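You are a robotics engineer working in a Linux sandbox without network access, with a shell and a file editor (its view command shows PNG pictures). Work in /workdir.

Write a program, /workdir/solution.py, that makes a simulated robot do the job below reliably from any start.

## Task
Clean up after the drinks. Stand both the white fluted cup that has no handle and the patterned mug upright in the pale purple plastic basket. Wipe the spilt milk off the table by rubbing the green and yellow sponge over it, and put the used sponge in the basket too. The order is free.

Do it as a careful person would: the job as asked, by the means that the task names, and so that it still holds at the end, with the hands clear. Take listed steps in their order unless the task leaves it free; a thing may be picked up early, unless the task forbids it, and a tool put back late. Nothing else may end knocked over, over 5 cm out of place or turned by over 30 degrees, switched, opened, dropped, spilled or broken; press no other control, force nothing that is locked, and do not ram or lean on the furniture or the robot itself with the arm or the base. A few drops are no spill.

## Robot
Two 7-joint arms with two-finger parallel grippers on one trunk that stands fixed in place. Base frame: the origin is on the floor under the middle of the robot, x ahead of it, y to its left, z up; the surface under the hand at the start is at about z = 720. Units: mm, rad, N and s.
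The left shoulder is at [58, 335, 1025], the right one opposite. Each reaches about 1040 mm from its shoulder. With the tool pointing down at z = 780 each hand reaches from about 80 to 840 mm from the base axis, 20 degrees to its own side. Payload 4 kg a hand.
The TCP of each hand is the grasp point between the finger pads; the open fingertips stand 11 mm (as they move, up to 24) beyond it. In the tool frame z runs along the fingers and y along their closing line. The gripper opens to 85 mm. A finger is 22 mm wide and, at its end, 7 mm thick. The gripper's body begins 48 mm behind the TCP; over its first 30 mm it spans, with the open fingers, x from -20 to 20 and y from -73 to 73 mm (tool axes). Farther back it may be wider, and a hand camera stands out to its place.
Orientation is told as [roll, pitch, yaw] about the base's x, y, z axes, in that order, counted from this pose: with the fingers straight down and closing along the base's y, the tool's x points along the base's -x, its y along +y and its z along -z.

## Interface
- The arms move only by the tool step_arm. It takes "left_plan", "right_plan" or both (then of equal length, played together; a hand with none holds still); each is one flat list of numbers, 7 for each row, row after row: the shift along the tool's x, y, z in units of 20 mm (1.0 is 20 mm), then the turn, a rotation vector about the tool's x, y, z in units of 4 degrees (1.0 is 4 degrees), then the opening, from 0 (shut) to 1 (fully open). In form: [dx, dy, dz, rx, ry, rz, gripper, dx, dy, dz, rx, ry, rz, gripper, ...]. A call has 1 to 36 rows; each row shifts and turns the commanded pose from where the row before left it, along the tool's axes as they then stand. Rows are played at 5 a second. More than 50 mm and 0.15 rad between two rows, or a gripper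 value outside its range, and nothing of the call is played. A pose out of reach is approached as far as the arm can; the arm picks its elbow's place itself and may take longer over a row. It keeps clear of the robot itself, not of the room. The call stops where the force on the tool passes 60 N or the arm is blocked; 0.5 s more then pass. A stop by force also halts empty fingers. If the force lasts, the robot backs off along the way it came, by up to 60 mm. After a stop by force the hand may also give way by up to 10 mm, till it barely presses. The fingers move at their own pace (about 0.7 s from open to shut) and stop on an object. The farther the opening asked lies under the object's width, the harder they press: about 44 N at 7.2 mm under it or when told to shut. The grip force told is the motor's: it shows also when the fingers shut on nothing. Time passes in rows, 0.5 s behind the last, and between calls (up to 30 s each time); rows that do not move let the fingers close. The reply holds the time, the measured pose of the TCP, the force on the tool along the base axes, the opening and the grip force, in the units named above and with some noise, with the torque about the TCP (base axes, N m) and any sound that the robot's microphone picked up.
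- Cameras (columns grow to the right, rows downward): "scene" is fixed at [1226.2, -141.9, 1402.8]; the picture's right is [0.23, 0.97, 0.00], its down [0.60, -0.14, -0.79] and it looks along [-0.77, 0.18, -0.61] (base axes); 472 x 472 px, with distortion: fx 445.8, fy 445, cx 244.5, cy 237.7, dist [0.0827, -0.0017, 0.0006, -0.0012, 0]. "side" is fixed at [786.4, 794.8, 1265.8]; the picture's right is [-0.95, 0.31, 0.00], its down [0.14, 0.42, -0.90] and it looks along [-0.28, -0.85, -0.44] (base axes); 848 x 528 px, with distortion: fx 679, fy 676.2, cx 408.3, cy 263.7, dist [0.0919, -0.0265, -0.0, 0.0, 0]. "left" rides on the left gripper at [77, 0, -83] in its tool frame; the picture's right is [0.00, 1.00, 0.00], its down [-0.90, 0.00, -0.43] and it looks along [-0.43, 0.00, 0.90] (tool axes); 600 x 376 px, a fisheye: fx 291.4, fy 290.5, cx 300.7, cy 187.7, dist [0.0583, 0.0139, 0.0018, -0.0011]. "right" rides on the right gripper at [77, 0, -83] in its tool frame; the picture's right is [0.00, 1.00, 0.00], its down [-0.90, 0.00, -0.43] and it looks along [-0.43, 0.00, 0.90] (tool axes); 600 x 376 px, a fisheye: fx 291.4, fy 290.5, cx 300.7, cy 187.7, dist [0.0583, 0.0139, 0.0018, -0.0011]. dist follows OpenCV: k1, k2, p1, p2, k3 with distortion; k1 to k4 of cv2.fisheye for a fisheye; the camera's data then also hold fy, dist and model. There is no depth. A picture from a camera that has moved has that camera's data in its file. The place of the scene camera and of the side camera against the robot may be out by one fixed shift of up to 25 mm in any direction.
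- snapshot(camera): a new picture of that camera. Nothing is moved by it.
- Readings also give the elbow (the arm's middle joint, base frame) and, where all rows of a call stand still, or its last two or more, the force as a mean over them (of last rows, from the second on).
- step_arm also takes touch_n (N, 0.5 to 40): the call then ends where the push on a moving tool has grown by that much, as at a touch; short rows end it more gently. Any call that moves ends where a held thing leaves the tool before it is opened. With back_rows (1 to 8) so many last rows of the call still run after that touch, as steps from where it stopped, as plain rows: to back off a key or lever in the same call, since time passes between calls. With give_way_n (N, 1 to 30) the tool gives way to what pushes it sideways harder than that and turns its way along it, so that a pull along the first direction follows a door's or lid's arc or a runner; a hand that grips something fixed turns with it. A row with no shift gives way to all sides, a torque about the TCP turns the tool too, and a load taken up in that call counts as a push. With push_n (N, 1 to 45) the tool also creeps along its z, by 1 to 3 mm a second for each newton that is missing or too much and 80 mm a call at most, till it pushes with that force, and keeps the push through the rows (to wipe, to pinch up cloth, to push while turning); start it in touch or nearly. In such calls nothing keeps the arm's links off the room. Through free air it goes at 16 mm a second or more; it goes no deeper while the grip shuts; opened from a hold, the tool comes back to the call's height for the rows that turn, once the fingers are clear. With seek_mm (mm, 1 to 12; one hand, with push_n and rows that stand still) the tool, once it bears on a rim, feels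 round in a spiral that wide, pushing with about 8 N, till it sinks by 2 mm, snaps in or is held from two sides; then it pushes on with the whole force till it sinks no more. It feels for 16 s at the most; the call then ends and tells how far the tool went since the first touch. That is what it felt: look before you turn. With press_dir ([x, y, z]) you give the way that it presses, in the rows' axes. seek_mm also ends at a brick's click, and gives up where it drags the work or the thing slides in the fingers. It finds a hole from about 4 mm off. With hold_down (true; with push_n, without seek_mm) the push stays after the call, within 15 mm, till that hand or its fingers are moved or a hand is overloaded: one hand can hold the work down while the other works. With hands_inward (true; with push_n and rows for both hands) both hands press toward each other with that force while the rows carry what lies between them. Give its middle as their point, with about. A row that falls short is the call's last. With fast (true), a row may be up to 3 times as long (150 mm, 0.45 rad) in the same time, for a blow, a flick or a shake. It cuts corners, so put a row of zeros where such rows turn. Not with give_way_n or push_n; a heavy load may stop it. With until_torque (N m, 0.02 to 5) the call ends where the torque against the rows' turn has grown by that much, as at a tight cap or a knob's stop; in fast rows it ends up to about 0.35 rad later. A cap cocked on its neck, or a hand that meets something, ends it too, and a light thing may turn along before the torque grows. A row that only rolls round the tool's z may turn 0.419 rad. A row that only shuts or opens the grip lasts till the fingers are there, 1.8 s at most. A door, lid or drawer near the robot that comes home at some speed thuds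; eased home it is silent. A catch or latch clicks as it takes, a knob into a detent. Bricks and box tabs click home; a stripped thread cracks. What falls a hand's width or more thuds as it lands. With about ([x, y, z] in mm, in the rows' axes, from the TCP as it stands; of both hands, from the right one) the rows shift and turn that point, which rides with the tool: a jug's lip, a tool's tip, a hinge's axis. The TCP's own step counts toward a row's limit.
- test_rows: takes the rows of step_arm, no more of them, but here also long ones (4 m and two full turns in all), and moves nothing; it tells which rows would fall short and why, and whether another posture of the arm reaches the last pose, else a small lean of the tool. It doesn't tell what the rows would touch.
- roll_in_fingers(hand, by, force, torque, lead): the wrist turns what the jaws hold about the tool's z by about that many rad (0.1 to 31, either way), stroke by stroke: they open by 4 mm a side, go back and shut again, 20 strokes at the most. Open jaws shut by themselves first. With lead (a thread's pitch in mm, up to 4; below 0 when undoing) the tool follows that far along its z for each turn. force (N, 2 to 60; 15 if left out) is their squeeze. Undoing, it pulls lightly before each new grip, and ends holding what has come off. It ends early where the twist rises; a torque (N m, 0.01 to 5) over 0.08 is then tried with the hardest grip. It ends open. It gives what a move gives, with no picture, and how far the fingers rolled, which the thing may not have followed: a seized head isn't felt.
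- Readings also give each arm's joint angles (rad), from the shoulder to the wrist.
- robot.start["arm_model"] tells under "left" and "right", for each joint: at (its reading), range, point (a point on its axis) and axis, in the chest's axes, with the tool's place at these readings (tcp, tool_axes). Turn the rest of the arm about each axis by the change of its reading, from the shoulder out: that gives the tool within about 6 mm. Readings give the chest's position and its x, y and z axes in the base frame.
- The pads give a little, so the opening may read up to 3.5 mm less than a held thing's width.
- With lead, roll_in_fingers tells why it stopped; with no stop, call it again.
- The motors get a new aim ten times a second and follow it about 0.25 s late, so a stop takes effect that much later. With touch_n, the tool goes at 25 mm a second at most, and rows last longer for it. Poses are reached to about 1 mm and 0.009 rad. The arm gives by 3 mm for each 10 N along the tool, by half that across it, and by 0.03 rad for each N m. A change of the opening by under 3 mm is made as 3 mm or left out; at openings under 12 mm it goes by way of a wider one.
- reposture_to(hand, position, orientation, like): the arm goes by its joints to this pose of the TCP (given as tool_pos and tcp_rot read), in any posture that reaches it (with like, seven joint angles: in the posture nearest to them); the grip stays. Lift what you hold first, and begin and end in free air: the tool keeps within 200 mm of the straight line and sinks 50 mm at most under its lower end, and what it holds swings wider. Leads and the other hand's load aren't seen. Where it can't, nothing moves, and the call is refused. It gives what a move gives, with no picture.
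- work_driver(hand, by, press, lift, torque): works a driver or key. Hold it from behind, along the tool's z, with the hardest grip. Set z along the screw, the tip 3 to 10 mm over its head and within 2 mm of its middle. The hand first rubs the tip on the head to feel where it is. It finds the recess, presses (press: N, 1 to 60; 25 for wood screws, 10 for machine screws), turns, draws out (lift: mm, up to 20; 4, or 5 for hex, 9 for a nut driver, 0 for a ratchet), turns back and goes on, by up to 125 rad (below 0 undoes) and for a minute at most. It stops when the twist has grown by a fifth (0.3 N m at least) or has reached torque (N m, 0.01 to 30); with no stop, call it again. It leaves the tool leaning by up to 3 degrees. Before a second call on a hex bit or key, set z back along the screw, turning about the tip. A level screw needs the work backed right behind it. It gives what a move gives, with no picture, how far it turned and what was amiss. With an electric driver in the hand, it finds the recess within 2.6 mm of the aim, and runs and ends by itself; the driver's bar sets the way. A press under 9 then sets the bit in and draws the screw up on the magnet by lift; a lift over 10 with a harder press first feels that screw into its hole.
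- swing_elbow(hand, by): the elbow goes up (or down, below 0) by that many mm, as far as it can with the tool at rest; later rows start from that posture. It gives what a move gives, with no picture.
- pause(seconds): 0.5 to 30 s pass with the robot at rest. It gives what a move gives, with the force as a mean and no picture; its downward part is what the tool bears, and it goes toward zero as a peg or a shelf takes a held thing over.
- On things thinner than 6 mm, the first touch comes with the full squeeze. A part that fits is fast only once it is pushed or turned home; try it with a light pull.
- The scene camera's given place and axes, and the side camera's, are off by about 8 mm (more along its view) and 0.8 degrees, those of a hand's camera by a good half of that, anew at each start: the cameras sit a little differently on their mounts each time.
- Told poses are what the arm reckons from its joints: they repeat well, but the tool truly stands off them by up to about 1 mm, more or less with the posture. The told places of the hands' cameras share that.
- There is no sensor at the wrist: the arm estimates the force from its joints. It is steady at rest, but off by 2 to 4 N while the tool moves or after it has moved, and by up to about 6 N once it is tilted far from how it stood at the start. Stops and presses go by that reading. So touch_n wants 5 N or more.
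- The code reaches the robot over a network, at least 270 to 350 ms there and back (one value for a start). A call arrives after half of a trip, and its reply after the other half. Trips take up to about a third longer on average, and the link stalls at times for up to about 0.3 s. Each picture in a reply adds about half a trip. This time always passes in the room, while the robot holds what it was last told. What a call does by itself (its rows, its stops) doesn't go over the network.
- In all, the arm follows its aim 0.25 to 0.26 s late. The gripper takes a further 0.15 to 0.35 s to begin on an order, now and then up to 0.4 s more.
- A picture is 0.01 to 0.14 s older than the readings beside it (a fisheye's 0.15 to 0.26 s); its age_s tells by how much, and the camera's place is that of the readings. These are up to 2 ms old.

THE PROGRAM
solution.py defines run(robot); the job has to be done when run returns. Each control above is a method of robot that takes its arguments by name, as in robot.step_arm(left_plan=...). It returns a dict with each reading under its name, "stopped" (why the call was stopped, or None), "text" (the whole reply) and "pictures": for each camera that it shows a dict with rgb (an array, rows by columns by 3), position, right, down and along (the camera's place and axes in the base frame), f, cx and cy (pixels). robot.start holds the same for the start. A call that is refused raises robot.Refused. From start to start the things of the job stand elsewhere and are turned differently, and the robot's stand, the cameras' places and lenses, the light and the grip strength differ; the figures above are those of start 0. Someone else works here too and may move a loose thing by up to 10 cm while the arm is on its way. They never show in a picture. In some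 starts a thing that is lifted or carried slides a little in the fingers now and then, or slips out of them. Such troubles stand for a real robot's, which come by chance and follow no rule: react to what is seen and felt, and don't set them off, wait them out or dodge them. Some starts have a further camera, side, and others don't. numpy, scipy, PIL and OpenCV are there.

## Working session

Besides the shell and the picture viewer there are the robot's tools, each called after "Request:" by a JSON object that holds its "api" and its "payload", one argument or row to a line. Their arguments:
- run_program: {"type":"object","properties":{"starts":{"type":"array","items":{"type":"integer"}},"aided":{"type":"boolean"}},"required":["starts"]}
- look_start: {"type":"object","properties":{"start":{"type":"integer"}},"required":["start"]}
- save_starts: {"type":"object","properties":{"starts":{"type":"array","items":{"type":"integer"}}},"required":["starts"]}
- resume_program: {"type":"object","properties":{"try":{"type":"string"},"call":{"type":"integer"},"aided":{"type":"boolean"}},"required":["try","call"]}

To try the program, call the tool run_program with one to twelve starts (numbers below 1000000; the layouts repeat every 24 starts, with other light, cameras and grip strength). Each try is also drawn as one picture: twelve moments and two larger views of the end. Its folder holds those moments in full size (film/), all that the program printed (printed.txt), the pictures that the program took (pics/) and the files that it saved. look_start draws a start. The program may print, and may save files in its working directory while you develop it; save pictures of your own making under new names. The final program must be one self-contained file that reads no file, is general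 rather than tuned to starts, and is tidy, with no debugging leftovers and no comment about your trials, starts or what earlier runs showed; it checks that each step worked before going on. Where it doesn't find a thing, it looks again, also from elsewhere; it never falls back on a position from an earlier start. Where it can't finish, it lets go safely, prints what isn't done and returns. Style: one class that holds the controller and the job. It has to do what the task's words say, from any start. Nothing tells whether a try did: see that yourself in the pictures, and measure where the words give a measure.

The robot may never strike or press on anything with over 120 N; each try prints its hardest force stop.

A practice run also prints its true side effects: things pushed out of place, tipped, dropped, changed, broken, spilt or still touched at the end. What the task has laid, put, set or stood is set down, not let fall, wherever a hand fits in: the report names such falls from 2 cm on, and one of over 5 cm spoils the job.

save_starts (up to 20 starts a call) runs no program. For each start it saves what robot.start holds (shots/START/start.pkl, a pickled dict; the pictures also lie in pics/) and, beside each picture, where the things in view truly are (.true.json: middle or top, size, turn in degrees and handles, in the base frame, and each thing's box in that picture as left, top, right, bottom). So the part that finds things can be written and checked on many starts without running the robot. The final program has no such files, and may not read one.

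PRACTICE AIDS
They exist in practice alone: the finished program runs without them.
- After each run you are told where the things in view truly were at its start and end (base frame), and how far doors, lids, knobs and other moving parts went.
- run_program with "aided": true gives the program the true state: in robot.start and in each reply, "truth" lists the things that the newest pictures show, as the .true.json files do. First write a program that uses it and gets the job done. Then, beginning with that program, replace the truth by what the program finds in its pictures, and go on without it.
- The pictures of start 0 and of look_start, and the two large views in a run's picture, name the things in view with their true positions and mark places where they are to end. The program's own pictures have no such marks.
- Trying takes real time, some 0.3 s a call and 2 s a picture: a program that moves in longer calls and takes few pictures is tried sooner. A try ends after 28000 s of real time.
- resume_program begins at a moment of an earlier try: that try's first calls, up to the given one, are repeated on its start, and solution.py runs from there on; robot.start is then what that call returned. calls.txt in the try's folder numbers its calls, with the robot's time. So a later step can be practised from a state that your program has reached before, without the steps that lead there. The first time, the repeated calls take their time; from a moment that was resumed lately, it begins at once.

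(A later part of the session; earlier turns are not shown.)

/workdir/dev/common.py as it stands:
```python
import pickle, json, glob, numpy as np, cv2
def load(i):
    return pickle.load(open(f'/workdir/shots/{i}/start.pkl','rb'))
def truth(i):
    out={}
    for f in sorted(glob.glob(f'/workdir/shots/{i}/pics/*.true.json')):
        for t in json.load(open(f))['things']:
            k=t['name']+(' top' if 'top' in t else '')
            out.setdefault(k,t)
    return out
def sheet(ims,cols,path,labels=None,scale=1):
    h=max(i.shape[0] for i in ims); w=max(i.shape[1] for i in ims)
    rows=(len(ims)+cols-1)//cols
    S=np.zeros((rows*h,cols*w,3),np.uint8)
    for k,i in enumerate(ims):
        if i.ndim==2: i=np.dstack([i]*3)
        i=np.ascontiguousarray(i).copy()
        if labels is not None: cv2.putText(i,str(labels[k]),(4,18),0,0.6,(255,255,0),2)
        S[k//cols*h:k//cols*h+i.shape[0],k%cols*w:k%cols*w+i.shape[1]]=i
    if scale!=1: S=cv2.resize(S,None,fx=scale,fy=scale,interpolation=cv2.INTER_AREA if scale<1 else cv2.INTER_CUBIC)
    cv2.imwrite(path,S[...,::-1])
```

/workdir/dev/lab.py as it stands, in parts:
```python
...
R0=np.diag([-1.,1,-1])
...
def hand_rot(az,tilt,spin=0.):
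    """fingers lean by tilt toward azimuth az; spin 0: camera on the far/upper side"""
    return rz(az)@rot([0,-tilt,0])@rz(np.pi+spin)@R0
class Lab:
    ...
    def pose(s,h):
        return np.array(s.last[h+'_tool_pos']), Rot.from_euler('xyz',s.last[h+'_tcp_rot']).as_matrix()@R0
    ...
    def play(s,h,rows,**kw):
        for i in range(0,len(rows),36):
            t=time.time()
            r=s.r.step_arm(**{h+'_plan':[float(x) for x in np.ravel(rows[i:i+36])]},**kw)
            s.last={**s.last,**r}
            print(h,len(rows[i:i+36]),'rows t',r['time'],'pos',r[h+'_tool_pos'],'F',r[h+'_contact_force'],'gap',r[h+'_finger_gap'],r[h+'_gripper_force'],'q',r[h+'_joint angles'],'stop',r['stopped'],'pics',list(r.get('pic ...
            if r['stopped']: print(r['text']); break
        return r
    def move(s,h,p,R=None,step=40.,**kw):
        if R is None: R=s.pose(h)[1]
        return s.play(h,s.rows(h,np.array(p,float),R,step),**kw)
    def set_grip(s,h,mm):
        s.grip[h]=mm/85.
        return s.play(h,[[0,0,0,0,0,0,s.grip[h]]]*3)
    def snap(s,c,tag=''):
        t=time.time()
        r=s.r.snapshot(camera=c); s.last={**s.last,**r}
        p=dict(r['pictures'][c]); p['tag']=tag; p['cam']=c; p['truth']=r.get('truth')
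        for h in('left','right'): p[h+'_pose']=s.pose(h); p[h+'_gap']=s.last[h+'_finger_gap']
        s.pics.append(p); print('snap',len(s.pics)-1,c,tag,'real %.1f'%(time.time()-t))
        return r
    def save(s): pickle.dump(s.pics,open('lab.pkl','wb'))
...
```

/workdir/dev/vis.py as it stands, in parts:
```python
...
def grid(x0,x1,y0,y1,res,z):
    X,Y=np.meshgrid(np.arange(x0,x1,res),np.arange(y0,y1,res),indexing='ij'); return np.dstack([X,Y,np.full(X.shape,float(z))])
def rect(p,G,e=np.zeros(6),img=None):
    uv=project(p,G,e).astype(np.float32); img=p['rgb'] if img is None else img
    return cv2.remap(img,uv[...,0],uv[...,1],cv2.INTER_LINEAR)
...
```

View /workdir/dev/a.png

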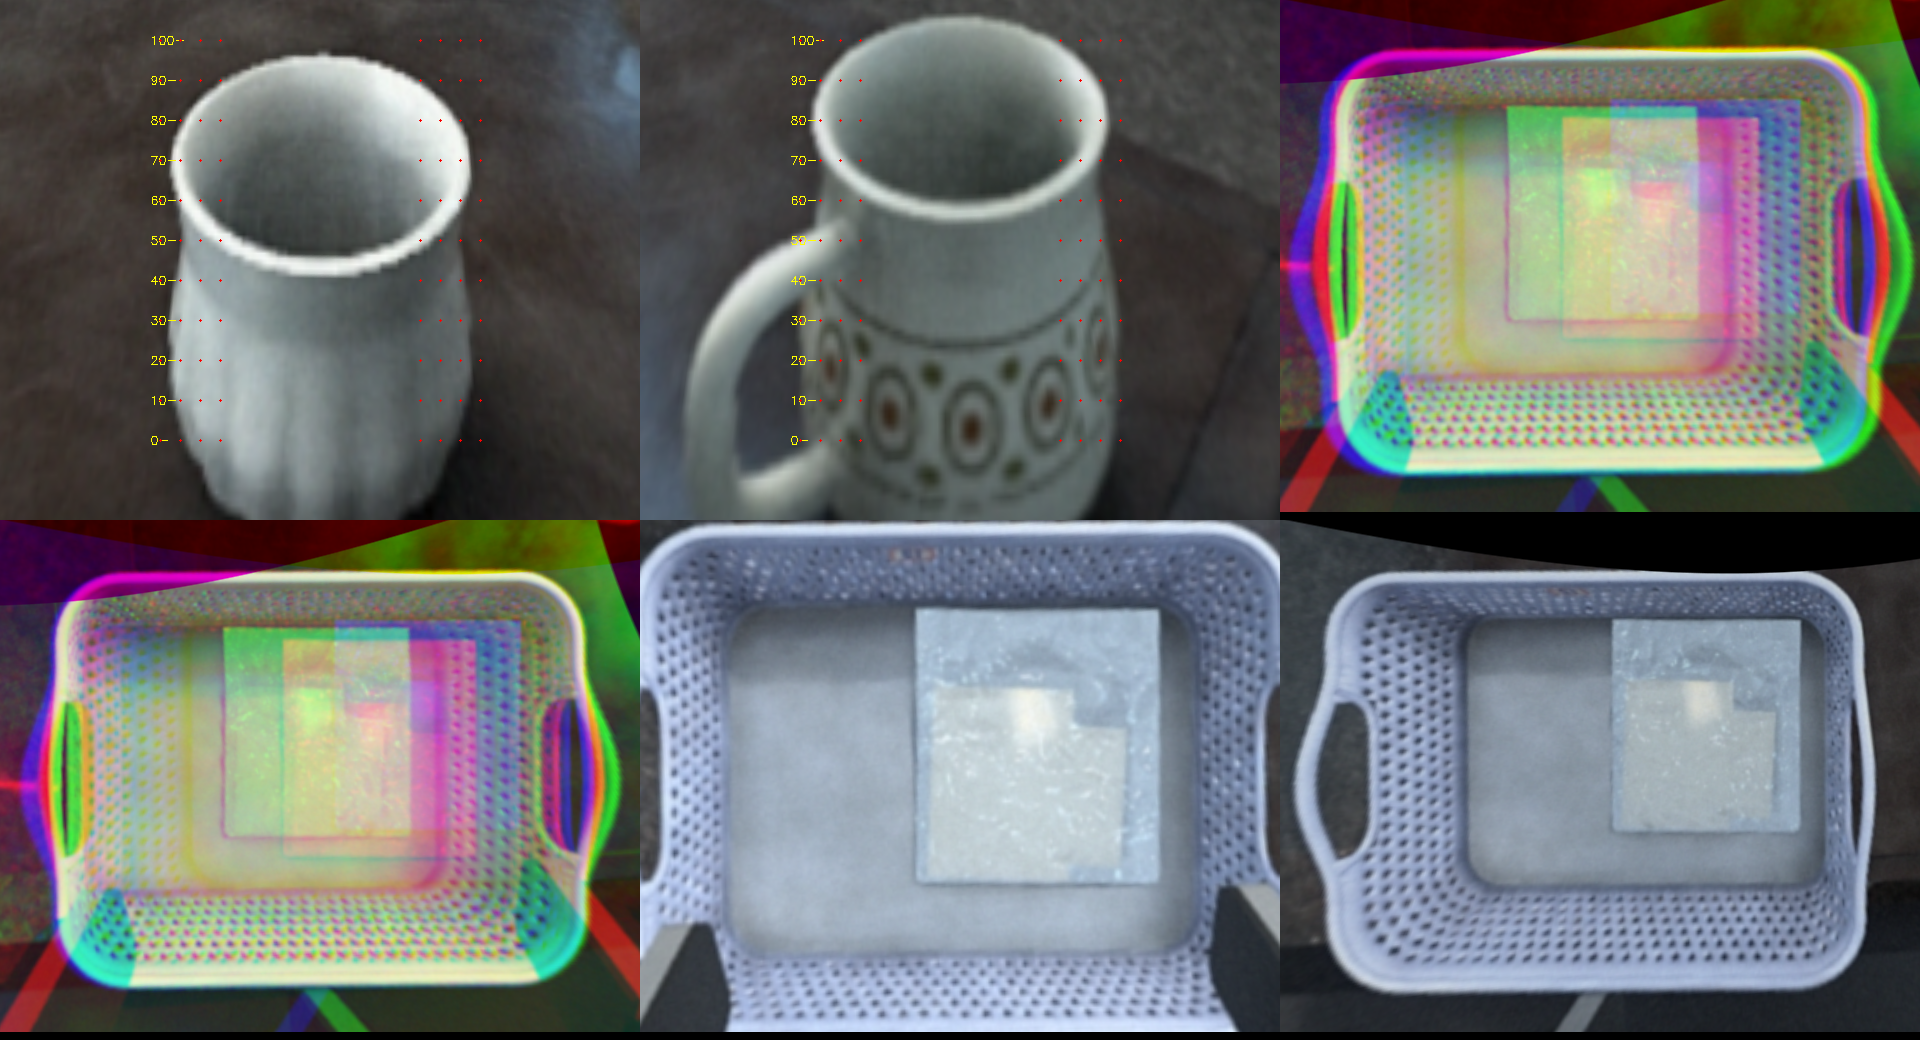

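```bash
cd /workdir/dev; cat > t3.py <<'E'
from common import *; from vis import *
for i in range(24):
    s=load(i); G=grid(400,800,-200,300,2,720)
    g=np.min([rect(s['pictures'][c],G).min(2) for c in('left','side')],0)
    m=cv2.morphologyEx((g>110).astype(np.uint8),cv2.MORPH_OPEN,np.ones((9,9))); n,l,st,ce=cv2.connectedComponentsWithStats(m)
    print(i,[(int(400+2*ce[k][1]),int(-200+2*ce[k][0]),int(st[k][4]*4)) for k in range(1,n) if st[k][4]>300],end=' | ')
E
python3 t3.py
python3 - <<'E'
s=open('lab.py').read()
s=s.replace("""'pics',list(r.get('pictures',{})),'real %.1f'%(time.time()-t))""",")").replace("print(r['text']); break","break").replace("; print('snap',len(s.pics)-1,c,tag,'real %.1f'%(time.time()-t))","; print('snap',len(s.pics)-1,c,tag,[(t['centre'],t.get('tilt',t.get('corners')),t.get('top_z')) for t in r.get('truth',[]) if tag and tag in t['name']])")
s+='''    def repo(s,h,p,R,like=(0,.5,0,1.4,0,.9,0)):
        r=s.r.reposture_to(hand=h,position=[float(x) for x in p],orientation=[float(x) for x in Rot.from_matrix(R@R0).as_euler('xyz')],like=list(like))
        s.last={**s.last,**r}; print('repo',h,r['time'],r[h+'_tool_pos'],r[h+'_tcp_rot'],r[h+'_joint angles'],r['stopped'])
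'''
open('lab.py','w').write(s)
E
cat lab.py > ../solution.py; cat >> ../solution.py <<'E'
def run(robot):
    L=Lab(robot); d=np.radians; h='left'
    L.repo('right',[330,-540,1080],hand_rot(d(-35),0))
    R=hand_rot(d(0),0)
    L.repo(h,[478,359,950],R)
    L.move(h,[478,359,830],R); L.snap(h,'cup')
    L.move(h,[478,359,773],R,touch_n=8); L.snap(h,'cup')
    L.set_grip(h,60); L.snap(h,'cup')
    L.move(h,[478,359,900],R); L.snap(h,'cup')
    L.move(h,[420,200,900],R); L.snap(h,'cup');L.snap('side','cup')
    L.move(h,[420,200,790],R)
    L.move(h,[420,200,760],R,step=4,touch_n=6); L.snap(h,'cup')
    L.set_grip(h,85); L.move(h,[420,200,950],R); L.snap(h,'cup')
    R=hand_rot(d(-6),d(32)); L.grip[h]=45/85
    L.move(h,[860,251,840],R); L.snap(h,'sponge')
    L.move(h,[895,248,785],R)
    L.move(h,[895,248,750],R,step=4,touch_n=6); L.snap(h,'sponge'); L.snap('side','sponge')
    p=L.pose(h)[0]
    L.move(h,[800,250,p[2]],R,step=15); L.snap(h,'sponge'); L.snap('side','sponge')
    L.move(h,[700,250,p[2]],R,step=15); r=L.snap(h,'sponge')
    L.grip[h]=1
    L.move(h,[680,250,850],hand_rot(0,0)); r=L.snap(h,'sponge')
    L.save()
E
```

```text
0 [(557, 143, 5692)] | 1 [(469, -98, 28188), (601, 100, 6116), (687, 238, 2324)] | 2 [(459, -89, 27084), (541, 158, 4072), (578, -86, 2068)] | 3 [(442, -134, 9108), (588, 106, 4700)] | 4 [(539, 47, 4428)] | 5 [(499, -166, 12256), (602, 92, 5012)] | 6 [(444, -163, 6980), (546, 48, 5932)] | 7 [(542, 149, 5616)] | 8 [(592, -45, 5464), (764, 209, 11784)] | 9 [(591, 157, 3972)] | 10 [(544, 106, 3968)] | 11 [(424, -84, 7584), (590, 139, 4772)] | 12 [(465, -176, 6152), (558, 90, 3540)] | 13 [(473, -108, 25676), (548, 100, 6176)] | 14 [(430, -146, 6400), (567, -102, 3056), (593, 108, 3920)] | 15 [(433, -180, 1328), (548, 83, 3716)] | 16 [(597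, 99, 7404)] | 17 [(636, -99, 1712), (719, 95, 14360)] | 18 [(410, -14, 3756), (597, 99, 6504)] | 19 [(438, -114, 4048), (579, 102, 3000)] | 20 [(543, 156, 6248)] | 21 [(675, -65, 4376), (737, 204, 21824)] | 22 [(462, -131, 14920), (594, 142, 4700)] | 23 [(590, -48, 4188), (734, 262, 9252)] | 
```

Request:
{"api": "run_program", "payload": {
  "starts": [7],
  "aided": true
}}

```text
start 7: the program ran to its end; ended at 56 s after 32 calls; force stops 0; side effects: sponge was laid on the spill, not wiped over it; picture: runs/004_start7/film.png
truly, at the start (base frame, mm): white fluted cup middle [478.0, 359.0, 757.0], turned 81.0 degrees; plastic basket top [404.0, -98.0, 723.0], turned 105.0 degrees; patterned mug middle [813.0, 68.0, 763.0], turned -31.0 degrees; sponge middle [902.0, 247.0, 736.0]; plastic basket middle [404.0, -98.0, 771.0], turned 105.0 degrees; tiny off-white bottle cap middle [565.0, 400.0, 764.0], turned 90.0 degrees; tiny off-white bottle middle [565.0, 400.0, 744.0], turned 90.0 degrees; steel stapler middle [664.0, 426.0, 729.0], turned 65.0 degrees; drinking glass middle [330.0, 450.0, 772.0], turned 90.0 degrees; steel stapler arm middle [678.0, 420.0, 728.0], turned to -0.0 degrees (shut 0.0, open 13.0); large paper tissue middle [382.0, -107.0, 725.0], its own corners [[358.0, -176.0, 727.0], [441.0, -151.0, 726.0], [406.0, -38.0, 725.0], [323.0, -64.0, 724.0]], 100% lying open; small paper tissue middle [342.0, -127.0, 724.0], its own corners [[325.0, -178.0, 725.0], [387.0, -157.0, 724.0], [359.0, -75.0, 724.0], [297.0, -97.0, 724.0]], 100% lying open; zip bag middle [353.0, -89.0, 726.0], its own corners [[304.0, -194.0, 727.0], [450.0, -153.0, 726.0], [404.0, 12.0, 724.0], [258.0, -30.0, 725.0]], 100% lying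 open
truly, at the end (base frame, mm): white fluted cup middle [420.0, 200.0, 757.0], turned 81.0 degrees; plastic basket top [404.0, -98.0, 723.0], turned 105.0 degrees; patterned mug middle [813.0, 68.0, 763.0], turned -31.0 degrees; sponge middle [846.0, 247.0, 753.0]; plastic basket middle [404.0, -98.0, 771.0], turned 105.0 degrees; tiny off-white bottle cap middle [565.0, 400.0, 764.0], turned 90.0 degrees; steel stapler arm middle [678.0, 420.0, 728.0], turned to -0.0 degrees (shut 0.0, open 13.0); steel stapler middle [664.0, 426.0, 729.0], turned 65.0 degrees; tiny off-white bottle middle [565.0, 400.0, 744.0], turned 90.0 degrees; table cutlery drawer middle [766.0, 260.0, 621.0], slid to 0.0 (shut 0.0, open 280.0); drinking glass middle [330.0, 450.0, 772.0], turned 90.0 degrees; small purple bottle cap middle [655.0, 690.0, 786.0], turned 90.0 degrees
truly, parts that move: steel stapler arm turns from 0 (shut) to 13 (open) degrees: -0 at the start, -0 to -0 on the way, -0 at the end; table cutlery drawer slides from 0 (shut) to 280 (open) mm: 0 at the start, 0 to 0 on the way, 0 at the end; small blue stapler arm turns from 0 (shut) to 13 (open) degrees: -0 at the start, -0 to -0 on the way, -0 at the end
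s asked; the commanded pose now lies on the row's line, as far along as the tool got
snap 6 left cup [([420.0, 200.0, 757.0], 0, None)]
left 3 rows t 36.0 pos [420.6, 200.3, 773.9] F [-0.9, -1.0, 1.1] gap 85.1 0.0 q [0.188, 0.641, -0.213, 2.059, 0.283, 0.468, -0.621] stop None
left 5 rows t 37.9 pos [419.5, 199.8, 949.9] F [-1.4, 0.8, -1.2] gap 85.1 0.0 q [0.089, 0.307, -0.332, 1.847, 0.12, 1.009, -0.469] stop None
snap 7 left cup [([420.0, 200.0, 757.0], 0, None)]
left 12 rows t 41.8 pos [861.1, 250.8, 840.0] F [-1.7, -0.2, 0.6] gap 45.2 0.0 q [-0.003, 1.045, -0.239, 0.991, 0.332, 0.578, -0.178] stop None
snap 8 left sponge [([902.0, 247.0, 736.0], [[867.0, 206.0, 723.0], [927.0, 199.0, 737.0], [937.0, 288.0, 749.0], [877.0, 295.0, 723.0]], 752.0)]
left 2 rows t 43.6 pos [895.1, 247.8, 784.6] F [-5.0, -1.4, -0.4] gap 45.2 0.0 q [0.019, 1.203, -0.227, 0.822, 0.33, 0.578, -0.164] stop None
left 9 rows t 46.0 pos [895.4, 247.9, 772.4] F [-3.8, -0.6, 1.9] gap 45.6 0.3 q [0.023, 1.22, -0.216, 0.826, 0.33, 0.553, -0.168] stop stopped in row 7 (left hand): the force on the tool changed by as much as was asked; the commanded pose now lies on the row's line, as far along as the tool got
snap 9 left sponge [([902.0, 247.0, 736.0], [[867.0, 206.0, 723.0], [927.0, 199.0, 737.0], [937.0, 288.0, 723.0], [877.0, 295.0, 723.0]], 752.0)]
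snap 10 side sponge [([902.0, 247.0, 736.0], [[867.0, 206.0, 723.0], [927.0, 199.0, 737.0], [937.0, 288.0, 723.0], [877.0, 295.0, 723.0]], 752.0)]
left 7 rows t 49.4 pos [798.5, 250.1, 769.7] F [-1.5, 0.1, 0.4] gap 45.2 0.1 q [0.045, 1.007, -0.117, 1.339, 0.34, 0.257, -0.281] stop None
snap 11 left sponge [([845.0, 247.0, 753.0], [[827.0, 294.0, 772.0], [829.0, 200.0, 771.0], [862.0, 201.0, 736.0], [860.0, 294.0, 734.0]], 786.0)]
snap 12 side sponge [([846.0, 247.0, 753.0], [[830.0, 294.0, 772.0], [832.0, 200.0, 771.0], [862.0, 201.0, 734.0], [860.0, 294.0, 733.0]], 785.0)]
left 7 rows t 52.8 pos [700.7, 250.0, 772.5] F [-2.1, -0.2, 0.2] gap 45.2 0.1 q [0.14, 0.85, 0.017, 1.737, 0.318, -0.003, -0.347] stop None
snap 13 left sponge [([846.0, 247.0, 753.0], [[830.0, 294.0, 772.0], [832.0, 200.0, 771.0], [862.0, 201.0, 734.0], [860.0, 294.0, 733.0]], 785.0)]
left 5 rows t 55.4 pos [679.1, 248.9, 849.4] F [-1.6, 0.2, -0.2] gap 85.1 0.1 q [0.08, 0.923, -0.113, 1.045, 0.099, 1.176, -0.185] stop None
snap 14 left sponge [([846.0, 247.0, 753.0], [[830.0, 294.0, 772.0], [832.0, 200.0, 771.0], [862.0, 201.0, 734.0], [860.0, 294.0, 733.0]], 785.0)]
```

```bash
cd /workdir/dev; head -22 ../runs/004_start7/printed.txt | cut -c1-230; python3 -c "
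from common import *
P=pickle.load(open('../runs/004_start7/lab.pkl','rb'))
ix=[1,2,3,9,10,12]
sheet([P[i]['rgb'] if P[i]['cam']!='side' else cv2.resize(P[i]['rgb'],(600,376)) for i in ix],3,'a.png',ix)
"
```

```text
repo right 7.9 [329.6, -539.7, 1079.6] [0.004, -0.002, 2.532] [-0.417, 0.072, 0.267, 1.677, -0.016, 1.396, 0.077] None
repo left 16.2 [478.1, 359.0, 950.3] [0.002, 0.0, -3.14] [-0.3, 0.382, -0.309, 1.731, 0.129, 1.049, -0.054] None
left 4 rows t 17.9 pos [477.8, 358.9, 829.0] F [-1.3, -1.3, 1.5] gap 85.1 0.2 q [-0.246, 0.572, -0.246, 1.899, 0.204, 0.696, -0.12] stop None
snap 0 left cup [([478.0, 359.0, 757.0], 0, None)]
left 2 rows t 21.6 pos [478.2, 359.7, 773.7] F [-1.9, -1.2, 0.6] gap 85.1 0.0 q [-0.204, 0.682, -0.192, 1.943, 0.246, 0.538, -0.157] stop None
snap 1 left cup [([478.0, 359.0, 757.0], 0, None)]
left 3 rows t 24.3 pos [478.2, 359.6, 773.6] F [-2.0, -1.3, 0.7] gap 71.1 28.2 q [-0.206, 0.682, -0.194, 1.943, 0.246, 0.536, -0.157] stop None
snap 2 left cup [([478.0, 359.0, 757.0], 0, None)]
left 4 rows t 26.5 pos [478.3, 359.0, 900.6] F [-1.4, 0.3, -2.3] gap 71.1 28.0 q [-0.267, 0.447, -0.271, 1.813, 0.147, 0.901, -0.068] stop None
snap 3 left cup [([478.0, 359.0, 884.0], 0, None)]
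left 5 rows t 28.9 pos [420.1, 199.5, 899.6] F [0.5, 0.5, -1.7] gap 71.1 28.9 q [0.113, 0.382, -0.305, 1.932, 0.152, 0.848, -0.496] stop None
snap 4 left cup [([420.0, 200.0, 883.0], 0, None)]
snap 5 side cup [([420.0, 200.0, 882.0], 0, None)]
left 3 rows t 31.5 pos [419.5, 200.4, 789.5] F [-0.1, -0.5, -1.1] gap 71.1 28.6 q [0.171, 0.604, -0.237, 2.053, 0.274, 0.513, -0.606] stop None
left 8 rows t 33.6 pos [420.5, 200.3, 773.9] F [-0.2, -1.2, 1.5] gap 71.1 28.4 q [0.188, 0.641, -0.215, 2.059, 0.286, 0.468, -0.616] stop stopped in row 6 (left hand): the force on the tool changed by as much as was asked; the com
snap 6 left cup [([420.0, 200.0, 757.0], 0, None)]
left 3 rows t 36.0 pos [420.6, 200.3, 773.9] F [-0.9, -1.0, 1.1] gap 85.1 0.0 q [0.188, 0.641, -0.213, 2.059, 0.283, 0.468, -0.621] stop None
left 5 rows t 37.9 pos [419.5, 199.8, 949.9] F [-1.4, 0.8, -1.2] gap 85.1 0.0 q [0.089, 0.307, -0.332, 1.847, 0.12, 1.009, -0.469] stop None
snap 7 left cup [([420.0, 200.0, 757.0], 0, None)]
left 12 rows t 41.8 pos [861.1, 250.8, 840.0] F [-1.7, -0.2, 0.6] gap 45.2 0.0 q [-0.003, 1.045, -0.239, 0.991, 0.332, 0.578, -0.178] stop None
snap 8 left sponge [([902.0, 247.0, 736.0], [[867.0, 206.0, 723.0], [927.0, 199.0, 737.0], [937.0, 288.0, 749.0], [877.0, 295.0, 723.0]], 752.0)]
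left 2 rows t 43.6 pos [895.1, 247.8, 784.6] F [-5.0, -1.4, -0.4] gap 45.2 0.0 q [0.019, 1.203, -0.227, 0.822, 0.33, 0.578, -0.164] stop None
```

View /workdir/dev/a.png

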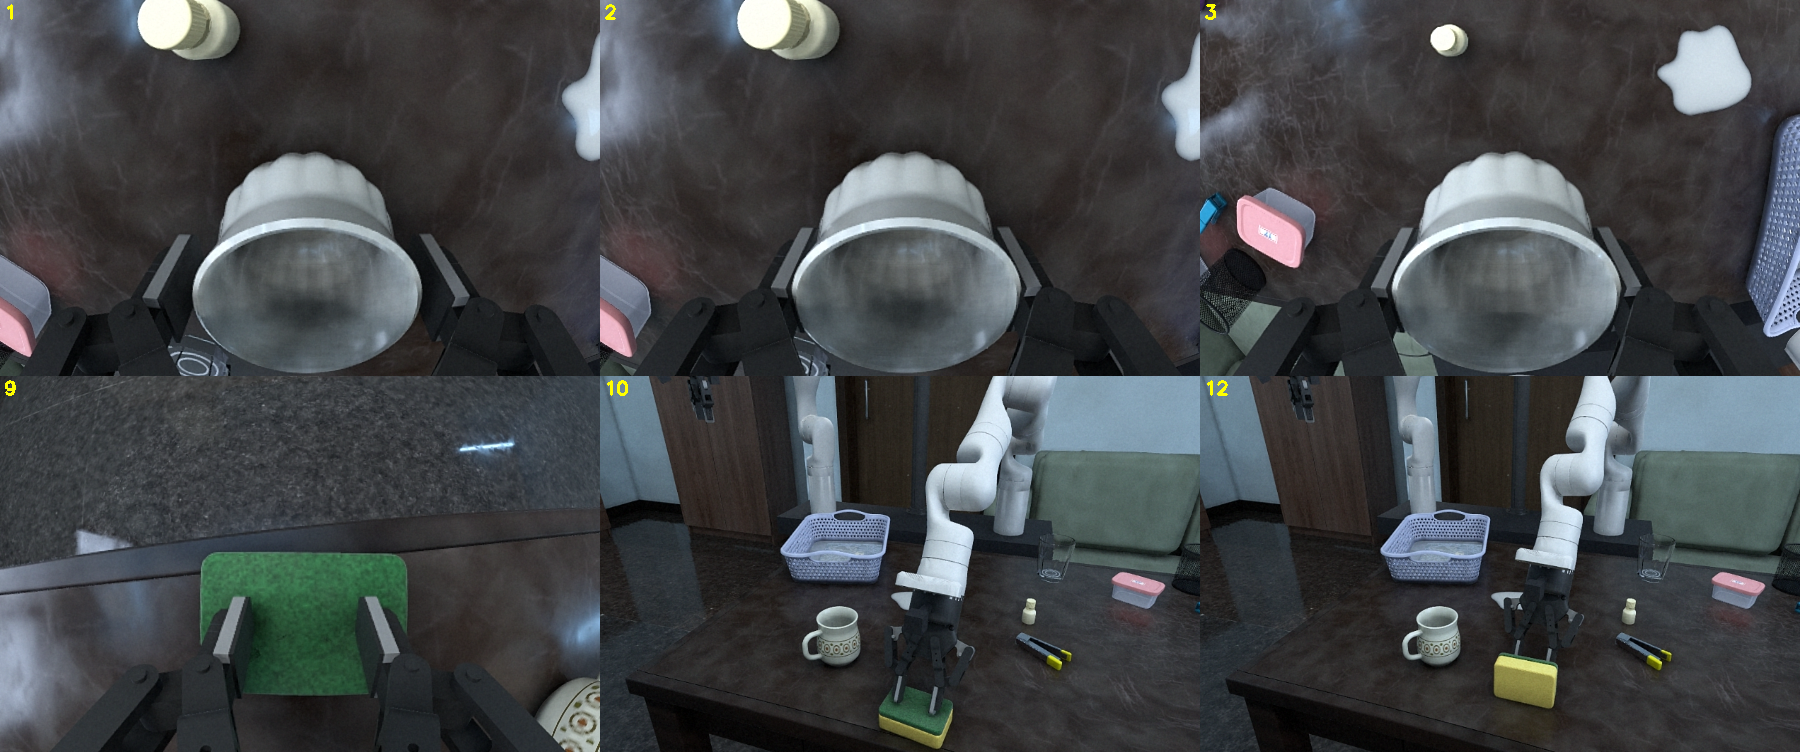

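```bash
cd /workdir/dev; python3 - <<'E'
s=open('lab.py').read()
s=s.replace("'stop',r['stopped'],)","'stop',str(r['stopped'])[:30])").replace("'q',r[h+'_joint angles'],","'q6',r[h+'_joint angles'][5],")
s=s.replace("[(t['centre'],t.get('tilt',t.get('corners')),t.get('top_z'))","[(t['centre'],t.get('tilt'),t.get('top_z'))")
open('lab.py','w').write(s)
E
cat lab.py > ../solution.py; cat >> ../solution.py <<'E'
def run(robot):
    L=Lab(robot); d=np.radians; h='left'
    L.move('right',[330,-540,1080])
    R=hand_rot(d(-6),d(38)); L.grip[h]=45/85
    L.repo(h,[800,251,900],R)
    L.move(h,[952,242,800],R)
    L.move(h,[952,242,752],R,step=10,touch_n=8); L.snap(h,'sponge'); L.snap('side','sponge')
    L.move(h,[850,250,752],R,step=15); L.snap(h,'sponge'); L.snap('side','sponge')
    L.move(h,[720,250,752],hand_rot(d(-6),d(15)),step=15); r=L.snap(h,'sponge')
    L.move(h,[725,250,860],hand_rot(0,0)); r=L.snap(h,'sponge')
    t=[t for t in r['truth'] if t['name']=='sponge'][0]; c=np.array(t['corners'])[:,:2]
    e=max([c[1]-c[0],c[2]-c[1]],key=np.linalg.norm); b=np.arctan2(e[1],e[0]); b=(b+np.pi)%np.pi-np.pi
    R=hand_rot(b,0); x,y=t['centre'][:2]; L.grip[h]=1
    L.move(h,[x,y,820],R); L.move(h,[x,y,750],R,touch_n=8)
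    for g in (56,52,46): L.set_grip(h,g)
    L.snap(h,'sponge')
    L.move(h,[x,y,850],R); L.snap(h,'sponge')
    R=hand_rot(d(0),0)
    L.move(h,[560,150,850],R); L.snap(h,'sponge')
    L.move(h,[542,230,765],R); L.move(h,[542,230,735],R,step=4,touch_n=6); L.snap(h,'sponge')
    z=L.pose(h)[0][2]
    L.move(h,[542,150,z],R,step=12,push_n=8); L.snap(h,'sponge');L.snap('side','sponge')
    L.move(h,[542,230,830],R); L.snap(h,'sponge');L.snap('side','sponge');L.snap('scene','sponge')
    L.move(h,[542,230,z+2],R)
    for k in range(2):
        L.move(h,[542,110,L.pose(h)[0][2]],R,step=12,push_n=8)
        L.move(h,[542,230,L.pose(h)[0][2]],R,step=12,push_n=8); L.snap('side','sponge')
    L.move(h,[500,150,900],R); L.snap(h,'sponge')
    L.save()
E
```

```text
(no output)
```

Request:
{"api": "run_program", "payload": {
  "starts": [7],
  "aided": true
}}

```text
start 7: the program ran to its end; ended at 79 s after 42 calls; force stops 0; side effects: sponge is still touched; picture: runs/005_start7/film.png
truly, at the start (base frame, mm): white fluted cup middle [478.0, 359.0, 757.0], turned 81.0 degrees; plastic basket top [404.0, -98.0, 723.0], turned 105.0 degrees; patterned mug middle [813.0, 68.0, 763.0], turned -31.0 degrees; sponge middle [902.0, 247.0, 736.0]; plastic basket middle [404.0, -98.0, 771.0], turned 105.0 degrees; tiny off-white bottle cap middle [565.0, 400.0, 764.0], turned 90.0 degrees; tiny off-white bottle middle [565.0, 400.0, 744.0], turned 90.0 degrees; steel stapler middle [664.0, 426.0, 729.0], turned 65.0 degrees; drinking glass middle [330.0, 450.0, 772.0], turned 90.0 degrees; steel stapler arm middle [678.0, 420.0, 728.0], turned to -0.0 degrees (shut 0.0, open 13.0); large paper tissue middle [382.0, -107.0, 725.0], its own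 corners [[358.0, -176.0, 727.0], [441.0, -151.0, 726.0], [406.0, -38.0, 725.0], [323.0, -64.0, 724.0]], 100% lying open; small paper tissue middle [342.0, -127.0, 724.0], its own corners [[325.0, -178.0, 725.0], [387.0, -157.0, 724.0], [359.0, -75.0, 724.0], [297.0, -97.0, 724.0]], 100% lying open; zip bag middle [353.0, -89.0, 726.0], its own corners [[304.0, -194.0, 727.0], [450.0, -153.0, 726.0], [404.0, 12.0, 724.0], [258.0, -30.0, 725.0]], 100% lying open
truly, at the end (base frame, mm): white fluted cup middle [478.0, 359.0, 757.0], turned 81.0 degrees; plastic basket top [404.0, -98.0, 723.0], turned 105.0 degrees; patterned mug middle [813.0, 68.0, 763.0], turned -31.0 degrees; sponge middle [499.0, 156.0, 877.0]; plastic basket middle [404.0, -98.0, 771.0], turned 105.0 degrees; tiny off-white bottle cap middle [565.0, 400.0, 764.0], turned 90.0 degrees; tiny off-white bottle middle [565.0, 400.0, 744.0], turned 90.0 degrees; zip bag middle [353.0, -89.0, 726.0], its own corners [[304.0, -194.0, 727.0], [450.0, -153.0, 726.0], [404.0, 12.0, 724.0], [258.0, -30.0, 725.0]], 100% lying open; large paper tissue middle [382.0, -107.0, 725.0], its own corners [[358.0, -176.0, 727.0], [441.0, -151.0, 726.0], [406.0, -38.0, 725.0], [323.0, -64.0, 724.0]], 100% lying open; steel stapler middle [664.0, 426.0, 729.0], turned 65.0 degrees; steel stapler arm middle [678.0, 420.0, 728.0], turned to -0.0 degrees (shut 0.0, open 13.0); drinking glass middle [330.0, 450.0, 772.0], turned 90.0 degrees; small paper tissue middle [342.0, -127.0, 724.0], its own corners [[325.0, -178.0, 725.0], [387.0, -157.0, 724.0], [359.0, -75.0, 724.0], [297.0, -97.0, 724.0]], 100% lying open; table cutlery drawer middle [766.0, 260.0, 621.0], slid to 0.0 (shut 0.0, open 280.0)
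truly, parts that move: steel stapler arm turns from 0 (shut) to 13 (open) degrees: -0 at the start, -0 to -0 on the way, -0 at the end; table cutlery drawer slides from 0 (shut) to 280 (open) mm: 0 at the start, 0 to 0 on the way, 0 at the end
 249.4, 859.9] F [-0.2, 0.3, -1.6] gap 45.2 0.0 q6 1.361 stop None
snap 5 left sponge [([677.0, 256.0, 736.0], None, 752.0)]
left 12 rows t 32.9 pos [676.4, 257.0, 820.6] F [-0.2, -1.9, 0.8] gap 85.1 0.1 q6 1.152 stop None
left 2 rows t 36.7 pos [676.7, 255.5, 749.2] F [-0.8, 0.3, 2.6] gap 85.1 0.0 q6 1.016 stop None
left 3 rows t 38.8 pos [677.3, 255.1, 750.6] F [-0.2, 0.4, 3.4] gap 57.8 3.7 q6 1.018 stop None
left 3 rows t 40.7 pos [677.4, 255.1, 751.1] F [-0.4, 0.2, 4.5] gap 51.7 5.7 q6 1.018 stop None
left 3 rows t 43.0 pos [677.8, 255.2, 751.2] F [-0.4, -0.1, 4.3] gap 47.9 6.6 q6 1.012 stop None
snap 6 left sponge [([678.0, 256.0, 736.0], None, 752.0)]
left 3 rows t 45.3 pos [677.1, 255.9, 848.5] F [-0.7, 0.9, -0.7] gap 47.5 5.2 q6 1.216 stop None
snap 7 left sponge [([677.0, 257.0, 829.0], None, 847.0)]
left 12 rows t 49.5 pos [559.3, 151.0, 850.6] F [0.5, -0.4, 0.6] gap 47.5 5.6 q6 0.953 stop None
snap 8 left sponge [([559.0, 150.0, 831.0], None, 848.0)]
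left 3 rows t 51.6 pos [542.8, 229.1, 764.4] F [-3.1, 0.3, 0.0] gap 47.5 5.1 q6 0.67 stop None
left 8 rows t 53.6 pos [542.9, 230.0, 752.9] F [-2.2, 0.1, 2.7] gap 47.5 6.4 q6 0.641 stop stopped in row 6 (left hand): 
snap 9 left sponge [([542.0, 230.0, 736.0], None, 752.0)]
left 7 rows t 56.4 pos [543.2, 152.8, 748.4] F [-2.9, 4.8, 5.6] gap 47.9 7.0 q6 0.688 stop None
snap 10 left sponge [([542.0, 155.0, 736.0], None, 753.0)]
snap 11 side sponge [([542.0, 155.0, 736.0], None, 753.0)]
left 3 rows t 59.9 pos [540.7, 228.2, 826.7] F [-2.6, -1.5, -0.8] gap 47.1 5.4 q6 0.81 stop None
snap 12 left sponge [([540.0, 227.0, 807.0], None, 825.0)]
snap 13 side sponge [([540.0, 227.0, 807.0], None, 825.0)]
snap 14 scene sponge [([540.0, 227.0, 807.0], None, 825.0)]
left 2 rows t 63.0 pos [542.0, 229.7, 754.9] F [-1.3, 0.5, 2.5] gap 47.1 6.1 q6 0.648 stop None
left 10 rows t 65.8 pos [543.8, 111.9, 747.3] F [0.7, 5.1, 8.0] gap 47.9 7.1 q6 0.723 stop None
left 10 rows t 68.8 pos [541.8, 221.8, 746.9] F [-0.2, -5.8, 8.2] gap 47.9 7.1 q6 0.621 stop None
snap 15 side sponge [([541.0, 220.0, 736.0], None, 753.0)]
left 10 rows t 72.3 pos [542.9, 118.1, 746.2] F [-2.1, 5.7, 8.2] gap 47.9 7.9 q6 0.714 stop None
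left 10 rows t 75.2 pos [541.9, 221.4, 745.0] F [-0.9, -6.0, 7.5] gap 47.9 8.3 q6 0.616 stop None
snap 16 side sponge [([541.0, 219.0, 735.0], None, 753.0)]
left 5 rows t 78.5 pos [500.6, 156.3, 894.9] F [-0.7, -2.1, -0.6] gap 47.1 5.7 q6 0.979 stop None
snap 17 left sponge [([499.0, 156.0, 877.0], None, 894.0)]
```

```bash
cd /workdir/dev; R=$(ls -d ../runs/*|tail -1); cat $R/printed.txt | cut -c1-130; python3 -c "
from common import *
P=pickle.load(open('$R/lab.pkl','rb'))
ix=[1,3,8,10,11,13,15,16,17]
sheet([P[i]['rgb'] if P[i]['cam']!='side' else cv2.resize(P[i]['rgb'][150:,150:750],(600,376)) for i in ix],3,'a.png',ix)
"
```

```text
right 11 rows t 5.1 pos [330.1, -539.9, 1080.0] F [-0.4, 0.1, 1.2] gap 85.1 0.1 q6 1.702 stop None
repo left 14.5 [799.4, 250.5, 900.1] [-0.009, 0.663, 3.032] [-0.033, 0.799, -0.257, 1.395, 0.555, 0.337, -0.445] None
left 5 rows t 16.5 pos [952.3, 241.1, 800.0] F [-1.8, -2.2, 0.7] gap 45.2 0.1 q6 0.644 stop None
left 5 rows t 19.4 pos [952.0, 242.2, 751.8] F [-1.7, 0.7, -0.6] gap 45.2 0.0 q6 0.564 stop None
snap 0 left sponge [([902.0, 247.0, 736.0], None, 752.0)]
snap 1 side sponge [([902.0, 247.0, 736.0], None, 752.0)]
left 7 rows t 22.9 pos [850.0, 250.2, 752.4] F [-0.1, 0.2, -1.0] gap 45.2 0.1 q6 0.157 stop None
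snap 2 left sponge [([805.0, 255.0, 736.0], None, 752.0)]
snap 3 side sponge [([805.0, 255.0, 736.0], None, 752.0)]
left 9 rows t 26.9 pos [720.3, 250.1, 751.4] F [-2.2, -0.2, 0.5] gap 45.2 0.0 q6 0.634 stop None
snap 4 left sponge [([677.0, 256.0, 736.0], None, 752.0)]
left 3 rows t 29.1 pos [725.3, 249.4, 859.9] F [-0.2, 0.3, -1.6] gap 45.2 0.0 q6 1.361 stop None
snap 5 left sponge [([677.0, 256.0, 736.0], None, 752.0)]
left 12 rows t 32.9 pos [676.4, 257.0, 820.6] F [-0.2, -1.9, 0.8] gap 85.1 0.1 q6 1.152 stop None
left 2 rows t 36.7 pos [676.7, 255.5, 749.2] F [-0.8, 0.3, 2.6] gap 85.1 0.0 q6 1.016 stop None
left 3 rows t 38.8 pos [677.3, 255.1, 750.6] F [-0.2, 0.4, 3.4] gap 57.8 3.7 q6 1.018 stop None
left 3 rows t 40.7 pos [677.4, 255.1, 751.1] F [-0.4, 0.2, 4.5] gap 51.7 5.7 q6 1.018 stop None
left 3 rows t 43.0 pos [677.8, 255.2, 751.2] F [-0.4, -0.1, 4.3] gap 47.9 6.6 q6 1.012 stop None
snap 6 left sponge [([678.0, 256.0, 736.0], None, 752.0)]
left 3 rows t 45.3 pos [677.1, 255.9, 848.5] F [-0.7, 0.9, -0.7] gap 47.5 5.2 q6 1.216 stop None
snap 7 left sponge [([677.0, 257.0, 829.0], None, 847.0)]
left 12 rows t 49.5 pos [559.3, 151.0, 850.6] F [0.5, -0.4, 0.6] gap 47.5 5.6 q6 0.953 stop None
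snap 8 left sponge [([559.0, 150.0, 831.0], None, 848.0)]
left 3 rows t 51.6 pos [542.8, 229.1, 764.4] F [-3.1, 0.3, 0.0] gap 47.5 5.1 q6 0.67 stop None
left 8 rows t 53.6 pos [542.9, 230.0, 752.9] F [-2.2, 0.1, 2.7] gap 47.5 6.4 q6 0.641 stop stopped in row 6 (left hand): 
snap 9 left sponge [([542.0, 230.0, 736.0], None, 752.0)]
left 7 rows t 56.4 pos [543.2, 152.8, 748.4] F [-2.9, 4.8, 5.6] gap 47.9 7.0 q6 0.688 stop None
snap 10 left sponge [([542.0, 155.0, 736.0], None, 753.0)]
snap 11 side sponge [([542.0, 155.0, 736.0], None, 753.0)]
left 3 rows t 59.9 pos [540.7, 228.2, 826.7] F [-2.6, -1.5, -0.8] gap 47.1 5.4 q6 0.81 stop None
snap 12 left sponge [([540.0, 227.0, 807.0], None, 825.0)]
snap 13 side sponge [([540.0, 227.0, 807.0], None, 825.0)]
snap 14 scene sponge [([540.0, 227.0, 807.0], None, 825.0)]
left 2 rows t 63.0 pos [542.0, 229.7, 754.9] F [-1.3, 0.5, 2.5] gap 47.1 6.1 q6 0.648 stop None
left 10 rows t 65.8 pos [543.8, 111.9, 747.3] F [0.7, 5.1, 8.0] gap 47.9 7.1 q6 0.723 stop None
left 10 rows t 68.8 pos [541.8, 221.8, 746.9] F [-0.2, -5.8, 8.2] gap 47.9 7.1 q6 0.621 stop None
snap 15 side sponge [([541.0, 220.0, 736.0], None, 753.0)]
left 10 rows t 72.3 pos [542.9, 118.1, 746.2] F [-2.1, 5.7, 8.2] gap 47.9 7.9 q6 0.714 stop None
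left 10 rows t 75.2 pos [541.9, 221.4, 745.0] F [-0.9, -6.0, 7.5] gap 47.9 8.3 q6 0.616 stop None
snap 16 side sponge [([541.0, 219.0, 735.0], None, 753.0)]
left 5 rows t 78.5 pos [500.6, 156.3, 894.9] F [-0.7, -2.1, -0.6] gap 47.1 5.7 q6 0.979 stop None
snap 17 left sponge [([499.0, 156.0, 877.0], None, 894.0)]
```

View /workdir/dev/a.png

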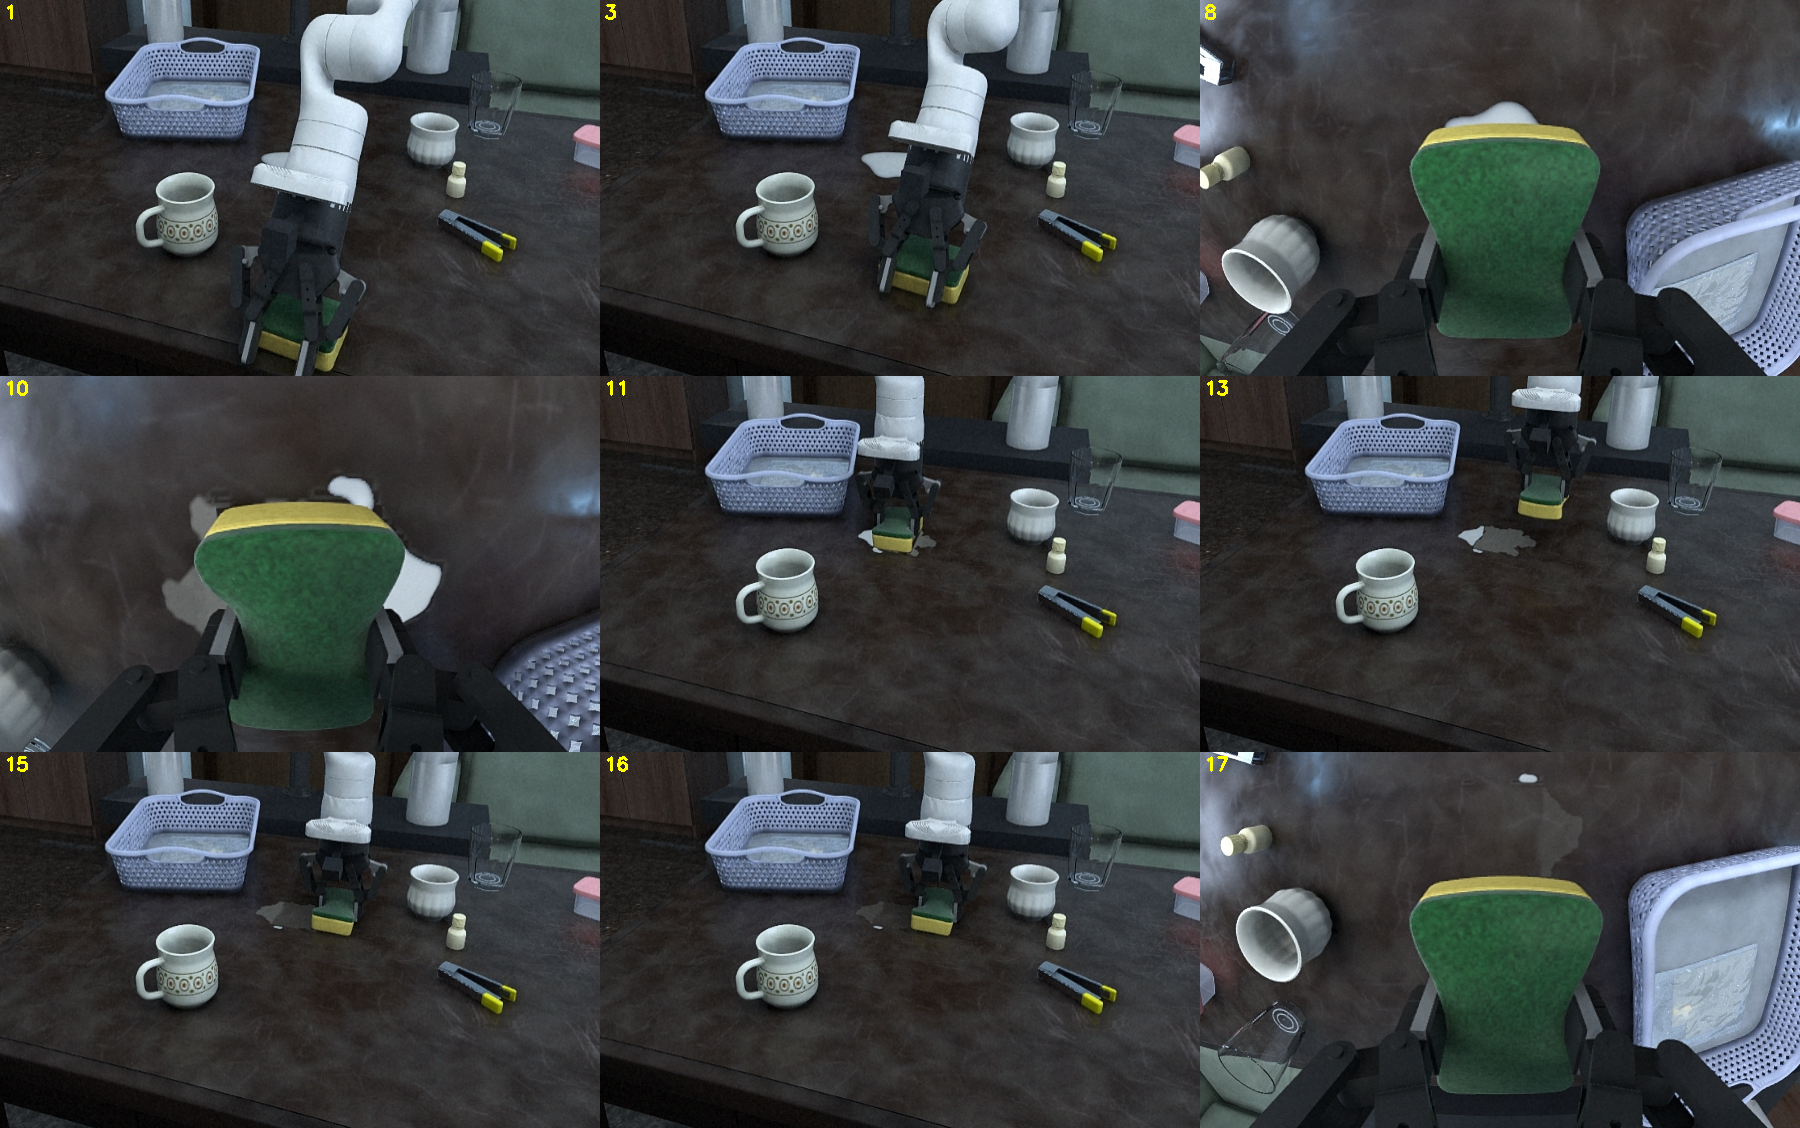

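```bash
cd /workdir/dev; cat > survey_probe.py <<'E'
import numpy as np
from scipy.spatial.transform import Rotation
HOME=np.diag([-1.,1,-1])
def frame(az,tilt): return Rotation.from_euler('ZYZ',[az,-tilt,np.pi]).as_matrix()@HOME
def run(robot):
    st={h:(np.array(robot.start[h+'_tool_pos']),-s*np.pi,0.) for h,s in(('left',1),('right',-1))}
    for x,y,z,az,tilt in((600,190,1100,-np.pi/2,0),(690,200,1080,0,np.radians(25)),(430,200,1110,0,0)):
        plans={}
        for h,s in(('left',1),('right',-1)):
            p0,a0,t0=st[h]; p1=np.array([x,s*y,z]); n=14; rows=[]; pp,Rp=p0,frame(a0,t0)
            for i in range(1,n+1):
                f=i/n; p=p0+(p1-p0)*f; R=frame(a0+(s*az-a0)*f,t0+(tilt-t0)*f)
                rows+=[*(Rp.T@(p-pp)/20),*(Rotation.from_matrix(Rp.T@R).as_rotvec()/np.radians(4)),1.]; pp,Rp=p,R
            plans[h+'_plan']=[float(v) for v in rows]; st[h]=(p1,s*az,tilt)
        r=robot.step_arm(**plans)
        e=[np.round(np.array(r[h+'_tool_pos'])-st[h][0],1).tolist() for h in st]
        for h in st: robot.snapshot(camera=h)
    print(r['stopped'],e,r['left_joint angles'],r['right_joint angles'])
E
cp survey_probe.py ../solution.py
```

```text
(no output)
```

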